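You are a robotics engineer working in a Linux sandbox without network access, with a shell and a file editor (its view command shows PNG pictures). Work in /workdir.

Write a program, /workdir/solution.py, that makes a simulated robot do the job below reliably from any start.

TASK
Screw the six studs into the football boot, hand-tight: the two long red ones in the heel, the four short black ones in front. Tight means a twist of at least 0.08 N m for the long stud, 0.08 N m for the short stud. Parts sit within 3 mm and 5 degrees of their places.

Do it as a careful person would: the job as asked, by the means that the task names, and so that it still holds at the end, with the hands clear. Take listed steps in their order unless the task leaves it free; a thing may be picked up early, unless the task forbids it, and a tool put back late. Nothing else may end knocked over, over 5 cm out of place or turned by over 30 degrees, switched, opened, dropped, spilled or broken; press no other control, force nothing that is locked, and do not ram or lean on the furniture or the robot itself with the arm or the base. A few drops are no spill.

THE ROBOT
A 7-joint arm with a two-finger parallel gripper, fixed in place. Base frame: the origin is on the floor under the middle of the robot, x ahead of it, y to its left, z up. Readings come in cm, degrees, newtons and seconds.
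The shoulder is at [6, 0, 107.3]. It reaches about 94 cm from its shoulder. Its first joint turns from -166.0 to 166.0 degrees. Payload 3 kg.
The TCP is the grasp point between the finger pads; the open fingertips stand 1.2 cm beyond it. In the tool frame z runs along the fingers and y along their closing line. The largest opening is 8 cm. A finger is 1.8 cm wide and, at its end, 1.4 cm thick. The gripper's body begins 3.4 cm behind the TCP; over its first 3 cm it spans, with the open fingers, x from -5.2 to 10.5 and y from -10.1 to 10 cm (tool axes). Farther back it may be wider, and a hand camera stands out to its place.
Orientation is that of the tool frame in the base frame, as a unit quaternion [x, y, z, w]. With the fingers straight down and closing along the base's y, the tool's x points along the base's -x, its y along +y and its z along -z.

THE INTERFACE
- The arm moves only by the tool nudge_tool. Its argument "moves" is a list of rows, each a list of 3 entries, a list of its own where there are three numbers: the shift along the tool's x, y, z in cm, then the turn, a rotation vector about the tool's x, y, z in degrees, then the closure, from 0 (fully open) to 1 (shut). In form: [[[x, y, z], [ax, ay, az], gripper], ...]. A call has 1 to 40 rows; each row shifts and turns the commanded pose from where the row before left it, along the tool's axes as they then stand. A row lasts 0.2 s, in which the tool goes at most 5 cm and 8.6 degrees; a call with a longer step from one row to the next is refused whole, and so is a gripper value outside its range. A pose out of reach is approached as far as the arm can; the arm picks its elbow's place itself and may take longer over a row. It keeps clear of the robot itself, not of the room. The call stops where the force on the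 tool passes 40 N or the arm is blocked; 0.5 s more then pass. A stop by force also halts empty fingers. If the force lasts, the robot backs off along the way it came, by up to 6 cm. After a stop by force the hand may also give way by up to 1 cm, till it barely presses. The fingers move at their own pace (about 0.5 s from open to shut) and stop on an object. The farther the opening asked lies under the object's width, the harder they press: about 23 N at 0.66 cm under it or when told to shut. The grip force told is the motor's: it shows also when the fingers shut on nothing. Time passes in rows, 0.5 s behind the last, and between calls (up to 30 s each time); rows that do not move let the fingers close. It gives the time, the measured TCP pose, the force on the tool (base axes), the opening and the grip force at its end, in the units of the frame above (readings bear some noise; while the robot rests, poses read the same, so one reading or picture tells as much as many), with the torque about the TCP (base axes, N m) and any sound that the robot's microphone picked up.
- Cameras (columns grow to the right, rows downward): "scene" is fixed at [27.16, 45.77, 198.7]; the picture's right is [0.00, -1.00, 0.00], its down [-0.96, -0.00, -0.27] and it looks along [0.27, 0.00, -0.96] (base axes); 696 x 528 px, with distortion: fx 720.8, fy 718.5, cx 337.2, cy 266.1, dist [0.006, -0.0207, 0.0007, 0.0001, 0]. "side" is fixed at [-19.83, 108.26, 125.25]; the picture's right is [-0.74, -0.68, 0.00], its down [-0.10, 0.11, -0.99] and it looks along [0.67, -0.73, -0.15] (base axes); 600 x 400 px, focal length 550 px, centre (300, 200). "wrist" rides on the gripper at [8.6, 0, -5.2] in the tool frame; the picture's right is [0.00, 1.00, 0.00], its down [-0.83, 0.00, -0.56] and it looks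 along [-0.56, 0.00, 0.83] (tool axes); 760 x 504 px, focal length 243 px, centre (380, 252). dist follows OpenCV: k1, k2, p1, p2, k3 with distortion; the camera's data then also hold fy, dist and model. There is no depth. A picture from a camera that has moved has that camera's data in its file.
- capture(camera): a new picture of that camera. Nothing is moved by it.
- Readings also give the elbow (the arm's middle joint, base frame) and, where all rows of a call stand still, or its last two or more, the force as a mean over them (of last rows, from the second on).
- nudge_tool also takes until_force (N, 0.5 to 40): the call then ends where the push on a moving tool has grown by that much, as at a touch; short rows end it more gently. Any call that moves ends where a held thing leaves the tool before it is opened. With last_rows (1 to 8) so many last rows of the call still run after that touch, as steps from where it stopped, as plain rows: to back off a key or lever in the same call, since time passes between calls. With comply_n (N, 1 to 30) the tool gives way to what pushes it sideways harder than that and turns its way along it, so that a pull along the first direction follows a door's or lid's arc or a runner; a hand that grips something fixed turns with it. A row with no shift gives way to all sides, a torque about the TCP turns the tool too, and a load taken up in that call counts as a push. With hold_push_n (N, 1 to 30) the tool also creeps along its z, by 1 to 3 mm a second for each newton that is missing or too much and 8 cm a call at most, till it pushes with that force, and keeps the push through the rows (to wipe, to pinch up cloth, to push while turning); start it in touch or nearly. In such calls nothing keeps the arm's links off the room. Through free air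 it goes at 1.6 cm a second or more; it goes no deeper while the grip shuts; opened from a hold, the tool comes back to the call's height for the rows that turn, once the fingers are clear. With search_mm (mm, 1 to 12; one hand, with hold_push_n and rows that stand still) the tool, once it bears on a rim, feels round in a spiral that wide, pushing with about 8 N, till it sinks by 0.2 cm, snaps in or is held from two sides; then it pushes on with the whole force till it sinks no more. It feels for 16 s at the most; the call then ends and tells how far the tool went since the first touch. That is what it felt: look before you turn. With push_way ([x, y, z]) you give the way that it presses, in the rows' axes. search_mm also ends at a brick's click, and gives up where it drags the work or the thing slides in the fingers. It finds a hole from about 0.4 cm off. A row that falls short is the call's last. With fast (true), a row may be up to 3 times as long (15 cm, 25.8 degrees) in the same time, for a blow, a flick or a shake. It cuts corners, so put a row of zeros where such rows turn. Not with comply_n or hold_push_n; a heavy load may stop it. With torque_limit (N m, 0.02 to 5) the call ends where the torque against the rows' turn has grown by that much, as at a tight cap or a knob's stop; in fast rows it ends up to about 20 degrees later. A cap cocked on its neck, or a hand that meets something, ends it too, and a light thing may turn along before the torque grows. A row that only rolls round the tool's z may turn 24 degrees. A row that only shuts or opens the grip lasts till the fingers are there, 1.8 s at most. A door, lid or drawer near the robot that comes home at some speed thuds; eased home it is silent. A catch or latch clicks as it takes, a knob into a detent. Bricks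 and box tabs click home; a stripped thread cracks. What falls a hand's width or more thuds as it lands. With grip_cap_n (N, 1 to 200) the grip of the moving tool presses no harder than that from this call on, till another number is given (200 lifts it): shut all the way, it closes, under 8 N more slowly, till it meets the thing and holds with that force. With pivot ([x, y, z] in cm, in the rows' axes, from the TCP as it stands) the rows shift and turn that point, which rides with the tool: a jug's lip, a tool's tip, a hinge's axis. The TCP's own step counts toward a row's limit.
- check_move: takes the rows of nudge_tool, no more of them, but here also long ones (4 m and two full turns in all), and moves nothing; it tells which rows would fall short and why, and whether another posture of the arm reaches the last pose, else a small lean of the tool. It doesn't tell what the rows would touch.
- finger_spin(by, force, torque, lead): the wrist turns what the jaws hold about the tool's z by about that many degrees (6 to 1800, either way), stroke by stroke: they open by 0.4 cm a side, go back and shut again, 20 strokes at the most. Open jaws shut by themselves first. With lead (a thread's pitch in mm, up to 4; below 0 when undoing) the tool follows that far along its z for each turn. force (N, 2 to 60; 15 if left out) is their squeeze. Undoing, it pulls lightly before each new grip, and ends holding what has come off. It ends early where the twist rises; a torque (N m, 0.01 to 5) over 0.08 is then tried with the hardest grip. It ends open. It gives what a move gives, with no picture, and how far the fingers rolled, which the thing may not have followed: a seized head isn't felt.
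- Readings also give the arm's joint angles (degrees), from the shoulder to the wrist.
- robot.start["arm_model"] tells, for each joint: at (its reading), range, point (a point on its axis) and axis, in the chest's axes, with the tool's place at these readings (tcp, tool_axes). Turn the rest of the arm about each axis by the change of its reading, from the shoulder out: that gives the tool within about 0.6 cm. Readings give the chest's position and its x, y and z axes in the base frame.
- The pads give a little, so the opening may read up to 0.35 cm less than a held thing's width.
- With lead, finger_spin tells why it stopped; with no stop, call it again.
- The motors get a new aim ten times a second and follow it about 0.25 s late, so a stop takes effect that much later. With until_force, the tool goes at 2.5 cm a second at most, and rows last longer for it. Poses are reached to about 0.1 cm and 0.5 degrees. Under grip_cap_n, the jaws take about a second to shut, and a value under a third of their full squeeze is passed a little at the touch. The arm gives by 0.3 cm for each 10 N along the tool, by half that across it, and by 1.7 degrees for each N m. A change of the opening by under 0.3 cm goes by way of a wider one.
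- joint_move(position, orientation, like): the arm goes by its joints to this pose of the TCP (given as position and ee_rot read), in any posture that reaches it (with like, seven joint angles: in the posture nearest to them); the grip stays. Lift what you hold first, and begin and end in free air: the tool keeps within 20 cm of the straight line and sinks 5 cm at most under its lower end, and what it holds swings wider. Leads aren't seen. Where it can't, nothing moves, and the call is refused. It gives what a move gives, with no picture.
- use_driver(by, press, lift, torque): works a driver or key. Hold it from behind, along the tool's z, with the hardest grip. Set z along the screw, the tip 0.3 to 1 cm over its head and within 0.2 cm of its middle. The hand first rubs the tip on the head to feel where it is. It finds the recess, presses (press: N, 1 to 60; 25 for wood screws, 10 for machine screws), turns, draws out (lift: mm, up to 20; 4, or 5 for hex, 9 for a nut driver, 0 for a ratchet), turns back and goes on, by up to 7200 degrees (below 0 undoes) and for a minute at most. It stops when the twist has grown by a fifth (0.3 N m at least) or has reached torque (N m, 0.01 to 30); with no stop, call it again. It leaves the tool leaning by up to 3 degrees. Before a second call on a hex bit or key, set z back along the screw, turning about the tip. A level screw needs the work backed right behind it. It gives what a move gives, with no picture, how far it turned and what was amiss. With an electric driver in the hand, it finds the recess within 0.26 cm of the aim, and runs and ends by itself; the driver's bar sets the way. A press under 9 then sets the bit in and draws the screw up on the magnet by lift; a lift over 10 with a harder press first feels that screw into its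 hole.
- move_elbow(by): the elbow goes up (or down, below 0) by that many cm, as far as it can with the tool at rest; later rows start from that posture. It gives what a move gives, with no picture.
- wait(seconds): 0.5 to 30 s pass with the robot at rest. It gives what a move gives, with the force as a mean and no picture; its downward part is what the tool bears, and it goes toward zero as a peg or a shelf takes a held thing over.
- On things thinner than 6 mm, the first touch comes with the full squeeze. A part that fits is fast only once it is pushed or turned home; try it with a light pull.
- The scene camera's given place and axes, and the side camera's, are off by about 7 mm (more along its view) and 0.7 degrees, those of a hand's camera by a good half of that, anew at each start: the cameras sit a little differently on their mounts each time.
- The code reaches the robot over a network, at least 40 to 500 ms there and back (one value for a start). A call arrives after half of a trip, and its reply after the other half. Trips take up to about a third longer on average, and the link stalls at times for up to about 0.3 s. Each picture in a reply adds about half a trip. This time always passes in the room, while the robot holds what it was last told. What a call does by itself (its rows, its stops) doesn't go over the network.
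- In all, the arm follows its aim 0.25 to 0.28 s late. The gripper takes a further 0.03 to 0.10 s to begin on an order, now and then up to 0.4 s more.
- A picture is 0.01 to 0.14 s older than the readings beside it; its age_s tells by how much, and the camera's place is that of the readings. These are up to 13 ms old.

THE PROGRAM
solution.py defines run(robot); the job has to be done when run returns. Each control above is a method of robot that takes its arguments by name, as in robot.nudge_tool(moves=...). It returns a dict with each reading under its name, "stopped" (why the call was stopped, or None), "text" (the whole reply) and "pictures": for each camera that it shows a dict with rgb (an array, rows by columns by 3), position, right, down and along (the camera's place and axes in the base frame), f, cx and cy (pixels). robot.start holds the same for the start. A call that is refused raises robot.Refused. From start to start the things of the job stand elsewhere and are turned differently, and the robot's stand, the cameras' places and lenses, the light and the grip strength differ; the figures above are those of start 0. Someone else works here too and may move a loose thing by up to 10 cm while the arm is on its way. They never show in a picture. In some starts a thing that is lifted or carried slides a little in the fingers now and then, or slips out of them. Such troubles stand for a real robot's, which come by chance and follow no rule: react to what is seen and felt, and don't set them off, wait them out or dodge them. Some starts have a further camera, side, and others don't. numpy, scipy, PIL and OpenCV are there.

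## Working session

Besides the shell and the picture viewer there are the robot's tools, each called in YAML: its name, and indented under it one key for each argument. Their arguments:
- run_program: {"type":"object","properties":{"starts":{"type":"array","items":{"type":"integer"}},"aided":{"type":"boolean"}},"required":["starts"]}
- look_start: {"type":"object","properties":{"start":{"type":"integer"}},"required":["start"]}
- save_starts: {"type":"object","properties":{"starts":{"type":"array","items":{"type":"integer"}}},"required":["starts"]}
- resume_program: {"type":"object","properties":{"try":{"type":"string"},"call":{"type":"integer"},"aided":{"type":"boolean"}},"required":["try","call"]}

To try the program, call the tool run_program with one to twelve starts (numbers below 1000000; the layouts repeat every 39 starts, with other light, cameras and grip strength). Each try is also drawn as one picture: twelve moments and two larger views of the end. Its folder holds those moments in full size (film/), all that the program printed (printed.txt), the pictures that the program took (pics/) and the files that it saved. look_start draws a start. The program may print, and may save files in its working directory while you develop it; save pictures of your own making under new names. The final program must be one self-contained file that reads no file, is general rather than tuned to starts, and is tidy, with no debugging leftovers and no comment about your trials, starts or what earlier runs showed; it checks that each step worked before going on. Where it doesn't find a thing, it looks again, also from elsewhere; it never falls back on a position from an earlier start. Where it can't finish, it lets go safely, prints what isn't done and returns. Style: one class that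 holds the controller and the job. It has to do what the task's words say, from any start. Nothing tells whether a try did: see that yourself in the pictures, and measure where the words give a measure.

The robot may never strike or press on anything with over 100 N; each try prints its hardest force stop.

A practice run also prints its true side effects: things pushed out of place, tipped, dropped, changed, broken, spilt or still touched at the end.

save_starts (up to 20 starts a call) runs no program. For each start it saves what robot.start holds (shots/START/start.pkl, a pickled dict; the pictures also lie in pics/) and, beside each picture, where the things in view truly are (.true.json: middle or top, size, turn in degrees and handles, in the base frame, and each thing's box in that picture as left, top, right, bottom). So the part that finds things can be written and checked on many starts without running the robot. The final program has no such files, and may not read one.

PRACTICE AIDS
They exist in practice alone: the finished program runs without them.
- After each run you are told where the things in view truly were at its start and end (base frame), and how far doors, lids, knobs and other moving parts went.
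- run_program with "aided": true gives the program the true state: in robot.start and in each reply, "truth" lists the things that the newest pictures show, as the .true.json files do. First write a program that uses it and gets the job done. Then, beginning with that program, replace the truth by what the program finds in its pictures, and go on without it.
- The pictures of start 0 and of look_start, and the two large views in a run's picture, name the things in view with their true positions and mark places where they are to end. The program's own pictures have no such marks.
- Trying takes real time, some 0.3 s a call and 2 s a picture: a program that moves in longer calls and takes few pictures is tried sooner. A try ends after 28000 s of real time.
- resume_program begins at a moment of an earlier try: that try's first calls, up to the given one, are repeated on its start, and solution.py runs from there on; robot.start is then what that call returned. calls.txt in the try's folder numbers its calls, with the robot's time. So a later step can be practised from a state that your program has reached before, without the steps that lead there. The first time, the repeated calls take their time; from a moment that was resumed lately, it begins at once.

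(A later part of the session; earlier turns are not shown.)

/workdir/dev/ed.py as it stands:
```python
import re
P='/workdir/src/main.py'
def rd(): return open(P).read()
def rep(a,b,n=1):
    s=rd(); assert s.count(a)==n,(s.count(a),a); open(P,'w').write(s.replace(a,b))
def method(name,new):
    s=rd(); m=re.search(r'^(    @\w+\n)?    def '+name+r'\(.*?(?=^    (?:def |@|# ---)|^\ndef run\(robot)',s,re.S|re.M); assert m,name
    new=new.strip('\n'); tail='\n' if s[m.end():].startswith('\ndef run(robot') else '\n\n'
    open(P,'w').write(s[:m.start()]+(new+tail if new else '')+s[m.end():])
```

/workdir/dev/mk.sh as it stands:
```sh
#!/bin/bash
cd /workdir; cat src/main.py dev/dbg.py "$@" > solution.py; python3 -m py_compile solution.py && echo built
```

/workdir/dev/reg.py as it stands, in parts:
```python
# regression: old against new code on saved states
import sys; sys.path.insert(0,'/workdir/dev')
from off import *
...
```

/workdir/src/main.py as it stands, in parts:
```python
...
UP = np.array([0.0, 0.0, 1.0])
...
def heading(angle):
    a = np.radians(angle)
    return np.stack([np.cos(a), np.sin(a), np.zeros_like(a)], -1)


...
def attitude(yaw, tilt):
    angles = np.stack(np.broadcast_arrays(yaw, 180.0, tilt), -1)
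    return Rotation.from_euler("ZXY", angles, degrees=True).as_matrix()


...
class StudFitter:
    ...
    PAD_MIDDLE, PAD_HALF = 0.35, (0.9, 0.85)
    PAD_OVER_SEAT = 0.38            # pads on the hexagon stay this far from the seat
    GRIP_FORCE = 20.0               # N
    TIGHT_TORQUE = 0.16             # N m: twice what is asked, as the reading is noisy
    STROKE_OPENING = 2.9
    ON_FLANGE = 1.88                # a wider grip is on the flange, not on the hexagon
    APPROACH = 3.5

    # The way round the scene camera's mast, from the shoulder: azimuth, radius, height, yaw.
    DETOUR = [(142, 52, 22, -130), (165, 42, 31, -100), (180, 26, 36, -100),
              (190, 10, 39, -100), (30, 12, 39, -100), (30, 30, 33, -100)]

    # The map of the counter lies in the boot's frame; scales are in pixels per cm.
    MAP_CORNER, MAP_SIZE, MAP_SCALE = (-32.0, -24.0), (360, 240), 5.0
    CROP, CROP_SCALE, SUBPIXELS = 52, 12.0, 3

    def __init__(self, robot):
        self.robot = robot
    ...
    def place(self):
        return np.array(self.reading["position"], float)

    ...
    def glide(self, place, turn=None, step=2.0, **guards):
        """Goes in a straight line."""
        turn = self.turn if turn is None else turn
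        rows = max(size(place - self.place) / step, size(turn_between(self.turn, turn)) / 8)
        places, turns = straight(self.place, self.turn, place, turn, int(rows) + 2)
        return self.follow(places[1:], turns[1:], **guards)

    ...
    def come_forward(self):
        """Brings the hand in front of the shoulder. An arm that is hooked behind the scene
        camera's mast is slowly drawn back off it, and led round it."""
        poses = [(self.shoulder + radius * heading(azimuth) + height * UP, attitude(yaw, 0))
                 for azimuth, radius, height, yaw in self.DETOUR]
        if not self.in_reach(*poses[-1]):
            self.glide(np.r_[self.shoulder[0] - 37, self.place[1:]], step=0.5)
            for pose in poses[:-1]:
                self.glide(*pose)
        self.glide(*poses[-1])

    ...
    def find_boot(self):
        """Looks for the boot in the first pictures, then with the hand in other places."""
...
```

```bash
cd /workdir; grep -H "ARRIVED\|On the way\|blocked" runs/032_*/log.txt | cut -c1-190; echo; cut -c1-210 runs/032_start400/log.txt
```

```text
runs/032_start10/log.txt:ARRIVED 0.03 [86.2, 6.0, -4.8, 85.4, 0.5, 88.7, 36.2]
runs/032_start212/log.txt:ARRIVED 0.04 [77.7, -8.5, 1.5, 103.4, 0.2, 85.2, 33.9]
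runs/032_start250/log.txt:ARRIVED 0.03 [93.0, -1.0, -16.4, 94.6, -0.1, 86.2, 31.3]
runs/032_start283/log.txt:ARRIVED 0.06 [73.8, 3.9, 7.6, 88.2, -0.5, 88.2, 36.6]
runs/032_start361/log.txt:ARRIVED 0.1 [84.5, 3.9, -3.6, 89.8, 0.2, 86.6, 35.8]
runs/032_start400/log.txt:   #4 t3 nudge r34  p[-17.65, 34.8, 122.69] y180 l-0.0 F[0.6, 0.2, 0.4] M0.06 o7.98 q3 49 q7 92 stopped in row 9: the arm was blocked (forearm on the robot's body);
runs/032_start400/log.txt:On the way to the boot: stopped in row 9: the arm was blocked (forearm on the robot's body); the commanded pose is now the measured one
runs/032_start400/log.txt:ARRIVED 0.07 [84.4, 4.0, -4.2, 87.9, 0.4, 88.0, 36.2]
runs/032_start517/log.txt:ARRIVED 0.08 [83.5, 3.2, -1.4, 87.7, -0.1, 89.3, 37.6]
runs/032_start52/log.txt:ARRIVED 0.07 [86.8, 1.2, -22.6, 90.7, 0.7, 88.2, -25.4]
runs/032_start56/log.txt:ARRIVED 0.08 [79.2, -5.9, 1.5, 99.4, 0.1, 86.8, 35.2]
runs/032_start91/log.txt:ARRIVED 0.09 [64.9, 4.8, 0.1, 85.4, 0.1, 90.0, -25.8]
runs/032_start94/log.txt:ARRIVED 0.06 [78.6, -1.2, -1.9, 92.9, 0.1, 88.3, 32.0]
runs/032_start95/log.txt:ARRIVED 0.09 [79.0, -6.7, 1.8, 102.7, 0.4, 84.3, 35.8]

   #1 joint_move REFUSED it found no way there; nothing moved
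   #4 t3 nudge r34  p[-17.65, 34.8, 122.69] y180 l-0.0 F[0.6, 0.2, 0.4] M0.06 o7.98 q3 49 q7 92 stopped in row 9: the arm was blocked (forearm on the robot's body); the commanded pose is now the measured on 
On the way to the boot: stopped in row 9: the arm was blocked (forearm on the robot's body); the commanded pose is now the measured one
   #5 joint_move REFUSED it found no way there; nothing moved
   #8 t10 nudge r27  p[-30.92, 34.87, 122.66] y180 l-0.0 F[-0.2, 0.5, 0.1] M0.01 o7.98 q3 65 q7 106  
   #9 t12 nudge r7  p[-34.92, 31.92, 129.26] y-130 l-0.0 F[0.3, -0.1, -0.6] M-0.02 o7.98 q3 69 q7 70  
   #10 t16 nudge r12  p[-34.45, 10.92, 138.19] y-100 l-0.2 F[-0.2, 0.3, -0.6] M0.02 o7.98 q3 48 q7 54  
   #11 t18 nudge r10  p[-20.01, 0.23, 143.44] y-100 l0.4 F[-0.3, 0.0, 0.3] M0.02 o7.98 q3 26 q7 50  
   #12 t21 nudge r9  p[-3.78, -1.71, 146.34] y-100 l-0.1 F[0.5, -1.5, 0.1] M0.0 o7.98 q3 9 q7 38  
   #13 t24 nudge r11  p[16.28, 6.07, 146.4] y-100 l0.0 F[0.0, -0.4, 0.1] M0.0 o7.98 q3 -11 q7 18  
   #14 t27 nudge r10  p[31.94, 15.04, 140.65] y-100 l-0.3 F[-0.4, 0.0, -0.2] M0.01 o7.98 q3 -30 q7 4  
   #15 t30 joint r0  p[15.57, 57.15, 124.48] y-136 l-0.0 F[0.2, -0.1, -1.1] M0.0 o7.98 q3 -4 q7 36  
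ARRIVED 0.07 [84.4, 4.0, -4.2, 87.9, 0.4, 88.0, 36.2]
```

```bash
cd /workdir; cat > dev/probe.py <<'E'

def DEV(F):
    F.find_boot()
    def tell():
        print('   q', F.reading['joint angles'], 'elbow', F.reading['elbow'])
    tell()
    p0 = F.place; p1 = np.r_[-31, 42, p0[2]]
    try:
        F.glide(p1, step=0.3); tell()
    except RuntimeError as e:
        tell()
    for azimuth, radius, height, yaw in F.DETOUR[:2]:
        F.glide(F.shoulder + radius * heading(azimuth) + height * UP, attitude(yaw, 0), step=2); tell()
E
dev/mk.sh dev/probe.py
```

```text
built
```

run_program:
  starts: [400,212,95,517]

```text
start 400: the program ran to its end; ended at 19 s after 4 calls; force stops 0; side effects: none; picture: runs/033_start400/film.png
truly, at the start (base frame, cm): long stud middle [6.0, 72.3, 92.3], turned -51.0 degrees; long stud middle [18.6, 56.8, 92.3], turned -51.0 degrees; short stud middle [-1.6, 81.1, 91.0], turned 153.0 degrees; short stud middle [9.1, 68.4, 92.0], turned -51.0 degrees; short stud middle [12.3, 64.6, 92.0], turned -51.0 degrees; short stud middle [15.4, 60.7, 92.0], turned -51.0 degrees
truly, at the end (base frame, cm): long stud middle [6.0, 72.3, 92.3], turned -51.0 degrees; long stud middle [18.6, 56.8, 92.3], turned -51.0 degrees; short stud middle [-1.6, 81.1, 91.0], turned 153.0 degrees; short stud middle [9.1, 68.4, 92.0], turned -51.0 degrees; short stud middle [12.3, 64.6, 92.0], turned -51.0 degrees; short stud middle [15.4, 60.7, 92.0], turned -51.0 degrees
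done [] calls 4 clock 19.0

start 212: the program ran to its end; ended at 17 s after 4 calls; force stops 0; side effects: none; picture: runs/033_start212/film.png
truly, at the start (base frame, cm): long stud middle [6.8, 62.2, 92.3], turned -42.0 degrees; long stud middle [27.5, 41.0, 91.2], turned 159.0 degrees; short stud middle [3.1, 65.6, 92.0], turned -42.0 degrees; short stud middle [10.5, 58.9, 92.0], turned -42.0 degrees; short stud middle [14.2, 55.5, 92.0], turned -42.0 degrees; short stud middle [17.9, 52.1, 92.0], turned -42.0 degrees
truly, at the end (base frame, cm): long stud middle [6.8, 62.2, 92.3], turned -42.0 degrees; long stud middle [27.5, 41.0, 91.2], turned 159.0 degrees; short stud middle [3.1, 65.6, 92.0], turned -42.0 degrees; short stud middle [10.5, 58.9, 92.0], turned -42.0 degrees; short stud middle [14.2, 55.5, 92.0], turned -42.0 degrees; short stud middle [17.9, 52.1, 92.0], turned -42.0 degrees
done [] calls 4 clock 17.3

start 95: the program ran to its end; ended at 16 s after 4 calls; force stops 0; side effects: none; picture: runs/033_start95/film.png
truly, at the start (base frame, cm): long stud middle [6.8, 62.2, 92.3], turned -42.0 degrees; long stud middle [27.5, 41.0, 91.2], turned 159.0 degrees; short stud middle [3.1, 65.6, 92.0], turned -42.0 degrees; short stud middle [10.5, 58.9, 92.0], turned -42.0 degrees; short stud middle [14.2, 55.5, 92.0], turned -42.0 degrees; short stud middle [17.9, 52.1, 92.0], turned -42.0 degrees
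truly, at the end (base frame, cm): long stud middle [6.8, 62.2, 92.3], turned -42.0 degrees; long stud middle [27.5, 41.0, 91.2], turned 159.0 degrees; short stud middle [3.1, 65.6, 92.0], turned -42.0 degrees; short stud middle [10.5, 58.9, 92.0], turned -42.0 degrees; short stud middle [14.2, 55.5, 92.0], turned -42.0 degrees; short stud middle [17.9, 52.1, 92.0], turned -42.0 degrees
done [] calls 4 clock 16.1

start 517: the program ran to its end; ended at 9 s after 3 calls; force stops 0; side effects: none; picture: runs/033_start517/film.png
truly, at the start (base frame, cm): long stud middle [6.0, 72.3, 92.3], turned -51.0 degrees; long stud middle [18.6, 56.8, 92.3], turned -51.0 degrees; short stud middle [-1.6, 81.1, 91.0], turned 153.0 degrees; short stud middle [9.1, 68.4, 92.0], turned -51.0 degrees; short stud middle [12.3, 64.6, 92.0], turned -51.0 degrees; short stud middle [15.4, 60.7, 92.0], turned -51.0 degrees
truly, at the end (base frame, cm): long stud middle [6.0, 72.3, 92.3], turned -51.0 degrees; long stud middle [18.6, 56.8, 92.3], turned -51.0 degrees; short stud middle [-1.6, 81.1, 91.0], turned 153.0 degrees; short stud middle [9.1, 68.4, 92.0], turned -51.0 degrees; short stud middle [12.3, 64.6, 92.0], turned -51.0 degrees; short stud middle [15.4, 60.7, 92.0], turned -51.0 degrees
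done [] calls 3 clock 9.1
```

```bash
cd /workdir; for s in 400 212 95 517; do echo == $s; sed 's/F\[[^]]*\] M[^ ]* o[^ ]*//' runs/033_start$s/log.txt | cut -c1-170 | head -5; done
```

```text
== 400
   q [49.7, -49.2, 45.8, 121.2, 33.1, 96.5, 87.8] elbow [-11.81, -11.64, 132.29]
   #1 t9 nudge r40  p[-25.1, 39.52, 122.79] y-180 l0.0  q3 64 q7 100  
   #2 t14 nudge r21  p[-30.83, 42.04, 122.79] y-180 l0.0  q3 76 q7 104  
   q [26.9, -40.8, 75.6, 93.2, 39.6, 97.0, 103.8] elbow [-14.88, -1.45, 132.68]
   #3 t16 nudge r7  p[-34.84, 32.0, 129.26] y-130 l-0.1  q3 68 q7 68  
== 212
   q [43.6, -40.3, 48.7, 106.1, 29.7, 101.4, 91.0] elbow [-10.13, -6.33, 134.96]
   #1 t9 nudge r40  p[-26.58, 41.09, 128.95] y-180 l-0.0  q3 66 q7 98  
   #2 t12 nudge r15  p[-30.95, 41.99, 128.87] y-180 l-0.0  q3 74 q7 103  
   q [19.1, -42.9, 73.6, 80.6, 43.3, 107.9, 103.4] elbow [-15.39, 1.2, 131.76]
   #3 t14 nudge r7  p[-34.95, 32.03, 129.32] y-130 l0.0  q3 67 q7 65  
== 95
   q [46.2, -45.5, 51.6, 112.2, 34.4, 98.3, 93.4] elbow [-11.58, -9.14, 133.15]
   #1 t9 nudge r40  p[-29.86, 41.43, 124.68] y-180 l-0.0  q3 73 q7 103  
   #2 t10 nudge r4  p[-31.01, 41.98, 124.66] y180 l-0.0  q3 76 q7 105  
   q [25.2, -40.4, 75.7, 89.5, 39.5, 99.7, 104.6] elbow [-14.65, -0.79, 133.04]
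   #3 t12 nudge r7  p[-34.99, 31.93, 129.29] y-130 l0.0  q3 68 q7 68  
== 517
   q [34.1, -39.3, 67.5, 95.0, 36.4, 99.9, 103.2] elbow [-12.97, -3.6, 133.84]
   #1 t4 nudge r13  p[-31.02, 42.13, 126.28] y-180 l-0.0  q3 76 q7 104  
   q [23.1, -40.5, 75.6, 86.2, 40.0, 102.2, 104.5] elbow [-14.64, 0.2, 132.82]
   #2 t6 nudge r7  p[-35.06, 31.96, 129.24] y-130 l0.0  q3 66 q7 62  
   q [40.2, -42.8, 65.8, 89.2, 40.4, 106.6, 62.5] elbow [-13.39, -6.62, 132.93]
```

```bash
cd /workdir; python3 - <<'E'
import sys; sys.path.insert(0,'/workdir/dev')
from ed import *
rep('''            self.glide(np.r_[self.shoulder[0] - 37, self.place[1:]], step=0.5)
''','''            self.glide(np.r_[self.shoulder[:2] + self.OFF_MAST, self.place[2]], step=0.3)
''')
rep('''    # The way round the scene camera's mast, from the shoulder: azimuth, radius, height, yaw.
    DETOUR =''','''    # The way round the scene camera's mast, from the shoulder: first off it (x, y), then
    # through poses (azimuth, radius, height, yaw).
    OFF_MAST = (-37, 42)
    DETOUR =''')
E
cp src/main.py solution.py; python3 -m py_compile solution.py && awk 'length>100' solution.py; sed -n 104,118p solution.py; sed -n 238,282p solution.py; md5sum solution.py
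```

```text
    GRIP_FORCE = 20.0               # N
    TIGHT_TORQUE = 0.16             # N m: twice what is asked, as the reading is noisy
    STROKE_OPENING = 2.9
    ON_FLANGE = 1.88                # a wider grip is on the flange, not on the hexagon
    APPROACH = 3.5

    # The way round the scene camera's mast, from the shoulder: first off it (x, y), then
    # through poses (azimuth, radius, height, yaw).
    OFF_MAST = (-37, 42)
    DETOUR = [(142, 52, 22, -130), (165, 42, 31, -100), (180, 26, 36, -100),
              (190, 10, 39, -100), (30, 12, 39, -100), (30, 30, 33, -100)]

    # The map of the counter lies in the boot's frame; scales are in pixels per cm.
    MAP_CORNER, MAP_SIZE, MAP_SCALE = (-32.0, -24.0), (360, 240), 5.0
    CROP, CROP_SCALE, SUBPIXELS = 52, 12.0, 3
            if size(place - self.place) < 1.5:
                return
        raise RuntimeError("the arm fell short of its aim")

    def swing_to(self, place, turn):
        """A move by the joints into the elbow-up posture; tells whether it got there."""
        try:
            self.reading = self.robot.joint_move(
                position=place.tolist(), orientation=Rotation.from_matrix(turn).as_quat().tolist(),
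                like=self.postures(place[None], turn[None])[0][0].tolist())
        except self.robot.Refused:
            return False
        return size(place - self.place) < 3

    def in_reach(self, place, turn):
        """Whether the hand can go straight to a pose without the arm meeting the robot."""
        row = [((place - self.place) @ self.turn).tolist(), turn_between(self.turn, turn).tolist(),
               1 - self.width / 8]
        return "fall short" not in self.robot.check_move(moves=[row])["text"]

    def come_forward(self):
        """Brings the hand in front of the shoulder. An arm that is hooked behind the scene
        camera's mast is slowly drawn back off it, and led round it."""
        poses = [(self.shoulder + radius * heading(azimuth) + height * UP, attitude(yaw, 0))
                 for azimuth, radius, height, yaw in self.DETOUR]
        if not self.in_reach(*poses[-1]):
            self.glide(np.r_[self.shoulder[:2] + self.OFF_MAST, self.place[2]], step=0.3)
            for pose in poses[:-1]:
                self.glide(*pose)
        self.glide(*poses[-1])

    def leave_start(self, place, turn):
        """Goes to the first pose: by the joints, else straight, else from further forward."""
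        for _ in range(4):
            try:
                if self.swing_to(place, turn):
                    return
                if self.in_reach(place, turn):
                    self.travel(place, turn)
                    return
                self.come_forward()
            except RuntimeError as trouble:
                print("On the way to the boot:", trouble)
        self.travel(place, turn)

ec433ae099c98bcefb887a562b85e2f2  solution.py
```

run_program:
  starts: [219,220,221,222,223,224,225,226,227,228,229,230]

```text
start 219: the program ran to its end; ended at 915 s after 417 calls; force stops 0; side effects: none; picture: runs/034_start219/film.png
truly, at the start (base frame, cm): long stud middle [45.1, 43.5, 92.3], turned 0.0 degrees; long stud middle [65.1, 43.5, 92.3], turned 0.0 degrees; short stud middle [31.8, 56.5, 91.0], turned -148.0 degrees; short stud middle [50.1, 43.5, 92.0], turned 0.0 degrees; short stud middle [55.1, 43.5, 92.0], turned 0.0 degrees; short stud middle [60.1, 43.5, 92.0], turned 0.0 degrees; stud block middle [52.6, 43.5, 90.8], turned 0.0 degrees
truly, at the end (base frame, cm): long stud middle [40.6, 57.6, 101.5], turned -170.0 degrees; long stud middle [40.7, 53.1, 101.5], turned 129.0 degrees; short stud middle [58.8, 57.8, 101.2], turned 8.0 degrees; short stud middle [58.8, 52.4, 101.2], turned 124.0 degrees; short stud middle [53.0, 52.5, 101.2], turned 178.0 degrees; short stud middle [53.0, 58.3, 101.2], turned 119.0 degrees; stud block middle [52.6, 43.5, 90.8], turned 0.0 degrees; leaflet middle [27.9, 79.1, 103.3], turned 10.0 degrees; soap dispenser pump middle [63.1, 86.6, 105.8], slid to -0.0 (shut 0.0, open 1.3)
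truly, parts that move: soap dispenser pump slides from 0 (shut) to 13 (open) mm: -0 at the start, -0 to -0 on the way, -0 at the end; right shoe cupboard door turns from 0 (shut) to 108 (open) degrees: 0 at the start, 0 to 0 on the way, 0 at the end
The near heel stud is in and tight.
The far heel stud is in and tight.
The near middle stud is in and tight.
The far middle stud is in and tight.
The near toe stud is in and tight.
The far toe stud is in and tight.
All six studs are in and tight.

start 220: the program ran to its end; ended at 1136 s after 501 calls; force stops 0; side effects: none; picture: runs/034_start220/film.png
truly, at the start (base frame, cm): long stud middle [14.3, 67.8, 91.2], turned -100.0 degrees; long stud middle [48.3, 52.0, 91.2], turned -137.0 degrees; short stud middle [13.1, 70.9, 91.0], turned -59.0 degrees; short stud middle [26.4, 58.3, 92.0], turned -45.0 degrees; short stud middle [30.0, 54.7, 92.0], turned -45.0 degrees; short stud middle [33.5, 51.2, 92.0], turned -45.0 degrees; stud block middle [28.2, 56.5, 90.8], turned -45.0 degrees
truly, at the end (base frame, cm): long stud middle [30.6, 72.1, 101.5], turned -151.0 degrees; long stud middle [27.4, 68.9, 101.5], turned -12.0 degrees; short stud middle [43.6, 59.4, 101.2], turned -50.0 degrees; short stud middle [39.8, 63.8, 101.2], turned 121.0 degrees; short stud middle [35.7, 59.7, 101.2], turned -169.0 degrees; short stud middle [39.7, 55.6, 101.2], turned 136.0 degrees; stud block middle [28.2, 56.5, 90.8], turned -45.0 degrees; leaflet middle [36.0, 89.3, 103.3], turned -47.0 degrees; soap dispenser pump middle [67.0, 76.7, 105.8], slid to -0.0 (shut 0.0, open 1.3)
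truly, parts that move: soap dispenser pump slides from 0 (shut) to 13 (open) mm: -0 at the start, -0 to -0 on the way, -0 at the end; right shoe cupboard door turns from 0 (shut) to 108 (open) degrees: 0 at the start, 0 to 0 on the way, 0 at the end; left shoe cupboard door turns from 0 (shut) to 108 (open) degrees: 0 at the start, 0 to 0 on the way, 0 at the end
At the near heel socket: the stud is not where it was
The near heel stud is in and tight.
The far heel stud is in and tight.
The near middle stud is in and tight.
The far middle stud is in and tight.
The near toe stud is in and tight.
The far toe stud is in and tight.
All six studs are in and tight.

start 221: the program ran to its end; ended at 856 s after 361 calls; force stops 0; side effects: none; picture: runs/034_start221/film.png
truly, at the start (base frame, cm): long stud middle [58.1, 39.7, 92.3], turned -104.0 degrees; long stud middle [55.6, 13.1, 91.2], turned 114.0 degrees; short stud middle [59.3, 44.6, 92.0], turned -104.0 degrees; short stud middle [56.9, 34.9, 92.0], turned -104.0 degrees; short stud middle [55.7, 30.0, 92.0], turned -104.0 degrees; short stud middle [54.4, 25.2, 92.0], turned -104.0 degrees; stud block middle [56.3, 32.5, 90.8], turned -104.0 degrees
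truly, at the end (base frame, cm): long stud middle [63.1, 29.4, 101.5], turned 52.0 degrees; long stud middle [67.6, 29.4, 101.5], turned -20.0 degrees; short stud middle [67.8, 11.2, 101.2], turned 21.0 degrees; short stud middle [62.4, 11.2, 101.2], turned 64.0 degrees; short stud middle [68.3, 17.0, 101.2], turned 134.0 degrees; short stud middle [62.5, 17.0, 101.2], turned 99.0 degrees; stud block middle [56.3, 32.5, 90.8], turned -104.0 degrees; leaflet middle [85.1, 44.2, 103.3], turned -82.0 degrees; soap dispenser pump middle [96.6, 6.9, 105.8], slid to -0.0 (shut 0.0, open 1.3)
truly, parts that move: soap dispenser pump slides from 0 (shut) to 13 (open) mm: -0 at the start, -0 to -0 on the way, -0 at the end; right shoe cupboard door turns from 0 (shut) to 108 (open) degrees: 0 at the start, 0 to 0 on the way, 0 at the end
The near heel stud is in and tight.
The far heel stud is in and tight.
The near middle stud is in and tight.
The far middle stud is in and tight.
The near toe stud is in and tight.
The far toe stud is in and tight.
All six studs are in and tight.

start 222: the program ran to its end; ended at 1099 s after 529 calls; force stops 0; side effects: none; picture: runs/034_start222/film.png
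truly, at the start (base frame, cm): long stud middle [17.0, 60.2, 92.3], turned 0.0 degrees; long stud middle [42.4, 60.4, 91.2], turned -88.0 degrees; short stud middle [6.3, 68.6, 91.0], turned -122.0 degrees; short stud middle [22.0, 60.3, 92.0], turned 0.0 degrees; short stud middle [27.0, 60.3, 92.0], turned 0.0 degrees; short stud middle [32.0, 60.3, 92.0], turned 0.0 degrees
truly, at the end (base frame, cm): long stud middle [15.7, 72.6, 101.5], turned -149.0 degrees; long stud middle [15.7, 68.1, 101.5], turned 90.0 degrees; short stud middle [33.8, 72.8, 101.2], turned 87.0 degrees; short stud middle [28.0, 73.3, 101.2], turned 88.0 degrees; short stud middle [28.0, 67.5, 101.2], turned -160.0 degrees; short stud middle [33.8, 67.4, 101.2], turned 79.0 degrees; stud block middle [24.5, 60.3, 90.8], turned 0.0 degrees; leaflet middle [11.2, 88.6, 103.3], turned -4.0 degrees; soap dispenser pump middle [38.2, 101.6, 105.8], slid to -0.0 (shut 0.0, open 1.3)
truly, parts that move: soap dispenser pump slides from 0 (shut) to 13 (open) mm: -0 at the start, -0 to -0 on the way, -0 at the end; right shoe cupboard door turns from 0 (shut) to 108 (open) degrees: 0 at the start, 0 to 0 on the way, 0 at the end; left shoe cupboard door turns from 0 (shut) to 108 (open) degrees: 0 at the start, 0 to 0 on the way, 0 at the end
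The near heel stud is in and tight.
The far heel stud is in and tight.
The near middle stud is in and tight.
The far middle stud is in and tight.
The near toe stud is in and tight.
At the far toe socket: the stud is not where it was
The far toe stud is in and tight.
All six studs are in and tight.

start 223: the program ran to its end; ended at 830 s after 420 calls; force stops 0; side effects: none; picture: runs/034_start223/film.png
truly, at the start (base frame, cm): long stud middle [48.9, 45.0, 92.3], turned -85.0 degrees; long stud middle [63.0, 18.7, 91.2], turned -89.0 degrees; short stud middle [52.1, 56.0, 91.0], turned -82.0 degrees; short stud middle [49.4, 40.0, 92.0], turned -85.0 degrees; short stud middle [49.8, 35.0, 92.0], turned -85.0 degrees; short stud middle [50.3, 30.1, 92.0], turned -85.0 degrees; stud block middle [49.6, 37.5, 90.8], turned -85.0 degrees
truly, at the end (base frame, cm): long stud middle [62.6, 44.3, 101.5], turned 147.0 degrees; long stud middle [58.1, 44.4, 101.5], turned -35.0 degrees; short stud middle [62.8, 26.2, 101.2], turned 150.0 degrees; short stud middle [57.5, 32.0, 101.2], turned 161.0 degrees; short stud middle [63.3, 32.0, 101.2], turned 145.0 degrees; short stud middle [57.4, 26.2, 101.2], turned 142.0 degrees; stud block middle [49.6, 37.5, 90.8], turned -85.0 degrees; leaflet middle [83.5, 56.3, 103.3], turned -104.0 degrees; soap dispenser pump middle [91.6, 21.9, 105.8], slid to -0.0 (shut 0.0, open 1.3)
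truly, parts that move: soap dispenser pump slides from 0 (shut) to 13 (open) mm: -0 at the start, -0 to -0 on the way, -0 at the end; right shoe cupboard door turns from 0 (shut) to 108 (open) degrees: 0 at the start, 0 to 0 on the way, 0 at the end
The near heel stud is in and tight.
The far heel stud is in and tight.
The near middle stud is in and tight.
The far middle stud is in and tight.
The near toe stud is in and tight.
The far toe stud is in and tight.
All six studs are in and tight.

start 224: the program ran to its end; ended at 2383 s after 1095 calls; force stops 2, the hardest at 40 N; side effects: none; picture: runs/034_start224/film.png
truly, at the start (base frame, cm): long stud middle [65.6, 26.7, 92.3], turned -41.0 degrees; long stud middle [80.8, 13.7, 92.3], turned -41.0 degrees; short stud middle [59.6, 44.0, 91.0], turned 15.0 degrees; short stud middle [69.4, 23.5, 92.0], turned -41.0 degrees; short stud middle [73.2, 20.2, 92.0], turned -41.0 degrees; short stud middle [77.0, 17.0, 92.0], turned -41.0 degrees
truly, at the end (base frame, cm): long stud middle [69.5, 40.3, 101.5], turned 96.0 degrees; long stud middle [66.3, 37.1, 101.5], turned -139.0 degrees; short stud middle [82.4, 27.6, 101.2], turned 139.0 degrees; short stud middle [78.6, 23.8, 101.2], turned 91.0 degrees; short stud middle [74.6, 27.9, 101.2], turned -99.0 degrees; short stud middle [78.7, 32.0, 101.2], turned -120.0 degrees; stud block middle [71.2, 22.0, 90.8], turned -41.0 degrees; leaflet middle [68.9, 63.9, 103.3], turned -30.0 degrees; soap dispenser pump middle [105.9, 44.9, 105.8], slid to -0.0 (shut 0.0, open 1.3)
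truly, parts that move: soap dispenser pump slides from 0 (shut) to 13 (open) mm: -0 at the start, -0 to -0 on the way, -0 at the end; right shoe cupboard door turns from 0 (shut) to 108 (open) degrees: 0 at the start, 0 to 0 on the way, 0 at the end; left shoe cupboard door turns from 0 (shut) to 108 (open) degrees: 0 at the start, 0 to 0 on the way, 0 at the end
The near heel stud is in and tight.
The far heel stud is in and tight.
The near middle stud is in and tight.
At the far middle socket: the stud does not go in
At the far middle socket: the stud does not go in
At the far middle socket: the stud does not go in
At the far middle socket: the thread was not found
The near toe stud is in and tight.
The far toe stud is in and tight.
At the far middle socket: the stud does not go in
At the far middle socket: the stud does not go in
At the far middle socket: the stud does not go in
The far middle stud is in and tight.
All six studs are in and tight.

start 225: the program ran to its end; ended at 847 s after 423 calls; force stops 0; side effects: none; picture: runs/034_start225/film.png
truly, at the start (base frame, cm): long stud middle [55.8, 29.4, 92.3], turned -89.0 degrees; long stud middle [60.9, 2.9, 91.2], turned -28.0 degrees; short stud middle [55.5, 40.2, 91.0], turned 142.0 degrees; short stud middle [56.0, 24.4, 92.0], turned -89.0 degrees; short stud middle [56.1, 19.4, 92.0], turned -89.0 degrees; short stud middle [56.2, 14.4, 92.0], turned -89.0 degrees; stud block middle [56.0, 21.9, 90.8], turned -89.0 degrees
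truly, at the end (base frame, cm): long stud middle [67.6, 29.3, 101.5], turned 160.0 degrees; long stud middle [63.1, 29.3, 101.5], turned 101.0 degrees; short stud middle [62.4, 11.2, 101.2], turned -125.0 degrees; short stud middle [62.5, 16.9, 101.2], turned -80.0 degrees; short stud middle [68.3, 16.9, 101.2], turned -80.0 degrees; short stud middle [67.8, 11.2, 101.2], turned 91.0 degrees; stud block middle [56.0, 21.9, 90.8], turned -89.0 degrees; leaflet middle [86.2, 38.7, 103.3], turned -89.0 degrees; soap dispenser pump middle [96.6, 6.8, 105.8], slid to -0.0 (shut 0.0, open 1.3)
truly, parts that move: soap dispenser pump slides from 0 (shut) to 13 (open) mm: -0 at the start, -0 to -0 on the way, -0 at the end; right shoe cupboard door turns from 0 (shut) to 108 (open) degrees: 0 at the start, 0 to 0 on the way, 0 at the end; left shoe cupboard door turns from 0 (shut) to 108 (open) degrees: 0 at the start, 0 to 0 on the way, 0 at the end
The near heel stud is in and tight.
The far heel stud is in and tight.
The near middle stud is in and tight.
The far middle stud is in and tight.
The near toe stud is in and tight.
The far toe stud is in and tight.
All six studs are in and tight.

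start 226: the program ran to its end; ended at 822 s after 418 calls; force stops 0; side effects: none; picture: runs/034_start226/film.png
truly, at the start (base frame, cm): long stud middle [55.3, 33.7, 92.3], turned -44.0 degrees; long stud middle [69.7, 19.8, 92.3], turned -44.0 degrees; short stud middle [54.5, 53.7, 91.0], turned 82.0 degrees; short stud middle [58.9, 30.2, 92.0], turned -44.0 degrees; short stud middle [62.5, 26.7, 92.0], turned -44.0 degrees; short stud middle [66.1, 23.3, 92.0], turned -44.0 degrees; stud block middle [60.7, 28.5, 90.8], turned -44.0 degrees
truly, at the end (base frame, cm): long stud middle [62.4, 47.4, 101.5], turned -179.0 degrees; long stud middle [59.2, 44.2, 101.5], turned 110.0 degrees; short stud middle [75.4, 34.7, 101.2], turned -80.0 degrees; short stud middle [67.5, 35.0, 101.2], turned 158.0 degrees; short stud middle [71.6, 30.9, 101.2], turned 160.0 degrees; short stud middle [71.6, 39.1, 101.2], turned 93.0 degrees; stud block middle [60.7, 28.5, 90.8], turned -44.0 degrees; leaflet middle [76.0, 67.6, 103.3], turned -39.0 degrees; soap dispenser pump middle [98.8, 52.0, 105.8], slid to -0.0 (shut 0.0, open 1.3)
truly, parts that move: soap dispenser pump slides from 0 (shut) to 13 (open) mm: -0 at the start, -0 to -0 on the way, -0 at the end; right shoe cupboard door turns from 0 (shut) to 108 (open) degrees: 0 at the start, 0 to 0 on the way, 0 at the end
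The near heel stud is in and tight.
The far heel stud is in and tight.
The near middle stud is in and tight.
The far middle stud is in and tight.
The near toe stud is in and tight.
At the far toe socket: the stud is not where it was
The far toe stud is in and tight.
All six studs are in and tight.

start 227: the program ran to its end; ended at 826 s after 386 calls; force stops 0; side effects: none; picture: runs/034_start227/film.png
truly, at the start (base frame, cm): long stud middle [19.6, 58.4, 92.3], turned -43.0 degrees; long stud middle [35.3, 38.9, 91.2], turned -159.0 degrees; short stud middle [9.7, 68.7, 91.0], turned -93.0 degrees; short stud middle [23.2, 55.0, 92.0], turned -43.0 degrees; short stud middle [26.9, 51.5, 92.0], turned -43.0 degrees; short stud middle [30.5, 48.1, 92.0], turned -43.0 degrees; stud block middle [25.1, 53.3, 90.8], turned -43.0 degrees
truly, at the end (base frame, cm): long stud middle [27.1, 68.6, 101.5], turned 152.0 degrees; long stud middle [23.9, 65.4, 101.5], turned 22.0 degrees; short stud middle [40.0, 55.9, 101.2], turned -49.0 degrees; short stud middle [36.2, 52.1, 101.2], turned -168.0 degrees; short stud middle [32.2, 56.2, 101.2], turned -161.0 degrees; short stud middle [36.3, 60.3, 101.2], turned 139.0 degrees; stud block middle [25.0, 53.3, 90.8], turned -43.0 degrees; leaflet middle [35.8, 89.0, 103.3], turned -43.0 degrees; soap dispenser pump middle [63.5, 73.2, 105.8], slid to -0.0 (shut 0.0, open 1.3)
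truly, parts that move: soap dispenser pump slides from 0 (shut) to 13 (open) mm: -0 at the start, -0 to -0 on the way, -0 at the end; right shoe cupboard door turns from 0 (shut) to 108 (open) degrees: 0 at the start, 0 to 0 on the way, 0 at the end
The near heel stud is in and tight.
The far heel stud is in and tight.
The near middle stud is in and tight.
The far middle stud is in and tight.
The near toe stud is in and tight.
The far toe stud is in and tight.
All six studs are in and tight.

start 228: the program ran to its end; ended at 1616 s after 740 calls; force stops 0; side effects: none; picture: runs/034_start228/film.png
truly, at the start (base frame, cm): long stud middle [20.7, 69.4, 92.3], turned -45.0 degrees; long stud middle [38.8, 48.0, 90.9], turned -27.0 degrees; short stud middle [12.1, 77.6, 90.9], turned 55.0 degrees; short stud middle [24.3, 65.8, 92.0], turned -45.0 degrees; short stud middle [27.8, 62.3, 92.0], turned -45.0 degrees; short stud middle [31.3, 58.8, 92.0], turned -45.0 degrees
truly, at the end (base frame, cm): long stud middle [30.6, 79.2, 101.5], turned 20.0 degrees; long stud middle [27.4, 76.0, 101.5], turned -11.0 degrees; short stud middle [43.6, 66.5, 101.2], turned -140.0 degrees; short stud middle [35.7, 66.8, 101.2], turned -160.0 degrees; short stud middle [39.7, 62.7, 101.2], turned -159.0 degrees; short stud middle [39.8, 70.9, 101.2], turned 20.0 degrees; stud block middle [26.0, 64.1, 90.8], turned -45.0 degrees; leaflet middle [39.0, 94.7, 103.3], turned -45.0 degrees; soap dispenser pump middle [67.0, 83.8, 105.8], slid to -0.0 (shut 0.0, open 1.3)
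truly, parts that move: soap dispenser pump slides from 0 (shut) to 13 (open) mm: -0 at the start, -0 to -0 on the way, -0 at the end; right shoe cupboard door turns from 0 (shut) to 108 (open) degrees: 0 at the start, 0 to 0 on the way, 0 at the end
The near heel stud is in and tight.
The far heel stud is in and tight.
The near middle stud is in and tight.
The far middle stud is in and tight.
The near toe stud is in and tight.
The far toe stud is in and tight.
All six studs are in and tight.

start 229: the program ran to its end; ended at 780 s after 389 calls; force stops 0; side effects: none; picture: runs/034_start229/film.png
truly, at the start (base frame, cm): long stud middle [18.9, 57.3, 92.3], turned -40.0 degrees; long stud middle [37.8, 42.3, 90.9], turned 69.0 degrees; short stud middle [15.0, 60.5, 92.0], turned -40.0 degrees; short stud middle [22.7, 54.1, 92.0], turned -40.0 degrees; short stud middle [26.5, 50.8, 92.0], turned -40.0 degrees; short stud middle [30.4, 47.6, 92.0], turned -40.0 degrees
truly, at the end (base frame, cm): long stud middle [27.1, 68.6, 101.5], turned -160.0 degrees; long stud middle [23.9, 65.4, 101.5], turned 111.0 degrees; short stud middle [36.2, 52.1, 101.2], turned -170.0 degrees; short stud middle [40.0, 55.9, 101.2], turned -158.0 degrees; short stud middle [32.2, 56.2, 101.2], turned -160.0 degrees; short stud middle [36.3, 60.3, 101.2], turned 129.0 degrees; stud block middle [24.6, 52.4, 90.8], turned -40.0 degrees; leaflet middle [33.1, 85.5, 103.3], turned -47.0 degrees; soap dispenser pump middle [63.5, 73.2, 105.8], slid to -0.0 (shut 0.0, open 1.3)
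truly, parts that move: soap dispenser pump slides from 0 (shut) to 13 (open) mm: -0 at the start, -0 to -0 on the way, -0 at the end; right shoe cupboard door turns from 0 (shut) to 108 (open) degrees: 0 at the start, 0 to 0 on the way, 0 at the end; left shoe cupboard door turns from 0 (shut) to 108 (open) degrees: 0 at the start, 0 to 0 on the way, 0 at the end
The near heel stud is in and tight.
The far heel stud is in and tight.
The near middle stud is in and tight.
The far middle stud is in and tight.
The near toe stud is in and tight.
The far toe stud is in and tight.
All six studs are in and tight.

start 230: the program ran to its end; ended at 856 s after 398 calls; force stops 0; side effects: none; picture: runs/034_start230/film.png
truly, at the start (base frame, cm): long stud middle [16.0, 53.3, 92.3], turned -45.0 degrees; long stud middle [30.0, 39.1, 92.3], turned -45.0 degrees; short stud middle [10.9, 76.7, 91.0], turned 27.0 degrees; short stud middle [19.5, 49.8, 92.0], turned -45.0 degrees; short stud middle [23.0, 46.2, 92.0], turned -45.0 degrees; short stud middle [26.5, 42.6, 92.0], turned -45.0 degrees; stud block middle [21.2, 48.0, 90.8], turned -45.0 degrees
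truly, at the end (base frame, cm): long stud middle [23.5, 65.0, 101.5], turned -177.0 degrees; long stud middle [20.3, 61.8, 101.5], turned 151.0 degrees; short stud middle [36.5, 52.3, 101.2], turned -169.0 degrees; short stud middle [32.8, 56.8, 101.2], turned 141.0 degrees; short stud middle [28.7, 52.7, 101.2], turned 123.0 degrees; short stud middle [32.7, 48.5, 101.2], turned 131.0 degrees; stud block middle [21.2, 48.0, 90.8], turned -45.0 degrees; leaflet middle [32.2, 84.4, 103.3], turned -32.0 degrees; soap dispenser pump middle [59.9, 69.6, 105.8], slid to -0.0 (shut 0.0, open 1.3)
truly, parts that move: soap dispenser pump slides from 0 (shut) to 13 (open) mm: -0 at the start, -0 to -0 on the way, -0 at the end; right shoe cupboard door turns from 0 (shut) to 108 (open) degrees: 0 at the start, 0 to 0 on the way, 0 at the end
The near heel stud is in and tight.
The far heel stud is in and tight.
The near middle stud is in and tight.
The far middle stud is in and tight.
The near toe stud is in and tight.
The far toe stud is in and tight.
All six studs are in and tight.
```

View /workdir/runs/034_start224/film.png

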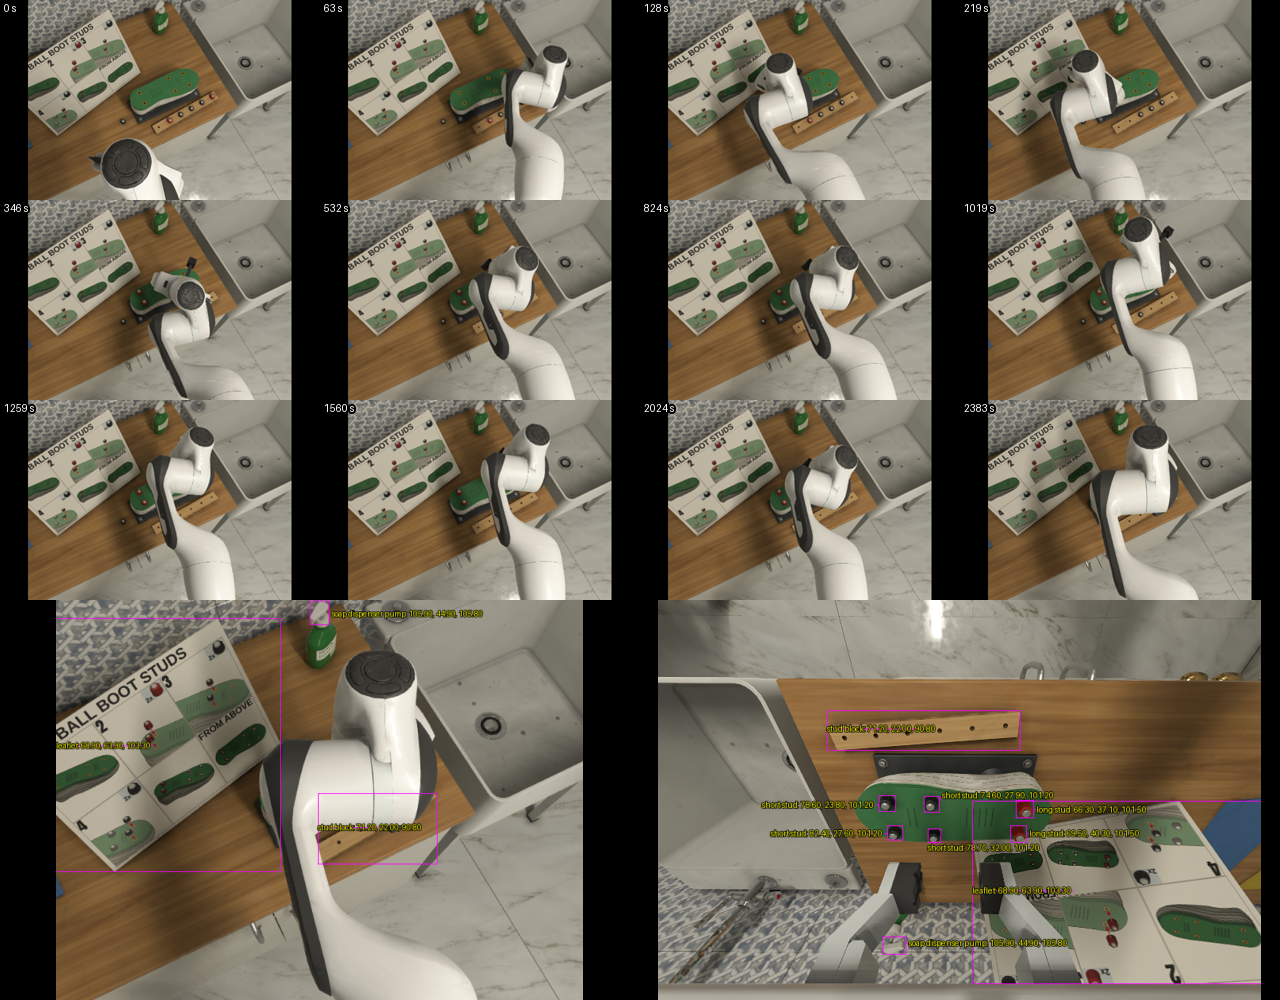

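```bash
cd /workdir; cp src/main.py src/main_034.py; cat dev/lg.sh dev/ev.sh; dev/mk.sh
```

```text
#!/bin/bash
# lg.sh run from to : high-level log between call numbers ; with 4th arg also the calls
awk -v a=$2 -v b=$3 -v all=$4 '{ if (match($0,/^   #[0-9]+/)) { n=substr($0,5,RLENGTH-4)+0; if (all && n>=a && n<=b) print } else if (n>=a && n<=b) print }' runs/$1/log.txt | grep -vE '^< (fetch|finish|let_go|set_down|recover|feel)|^> (fetch|finish|feel)|^! (fetch|finish)' | sed -E "s/'//g; s/nudge //; s/ cpu[0-9.]+//; s/None //; s/, /,/g; s/stopped in row/@/; s/the force on the tool changed by as much as was asked.*/F/; s/the torque grew.*/T/" | cut -c1-${W:-170}
#!/bin/bash
# events of a run
for d in "$@"; do echo "== $d"; grep -E '^(DROP|< widen|At |The job|Drawing|Not done|Trace|[A-Za-z]*Error|A view|> set_down)|SOUND|REFUSED' $d/log.txt | cut -c1-170 | uniq -c; done
built
```

```bash
cd /workdir; md5sum src/main.py src/main_034.py solution.py; wc -l src/main.py; ls runs | tail -20
```

```text
ec433ae099c98bcefb887a562b85e2f2  src/main.py
ec433ae099c98bcefb887a562b85e2f2  src/main_034.py
d5c22c182c1419e7c4320088c1bd150c  solution.py
1476 src/main.py
032_start56
032_start91
032_start94
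032_start95
033_start212
033_start400
033_start517
033_start95
034_start219
034_start220
034_start221
034_start222
034_start223
034_start224
034_start225
034_start226
034_start227
034_start228
034_start229
034_start230
```

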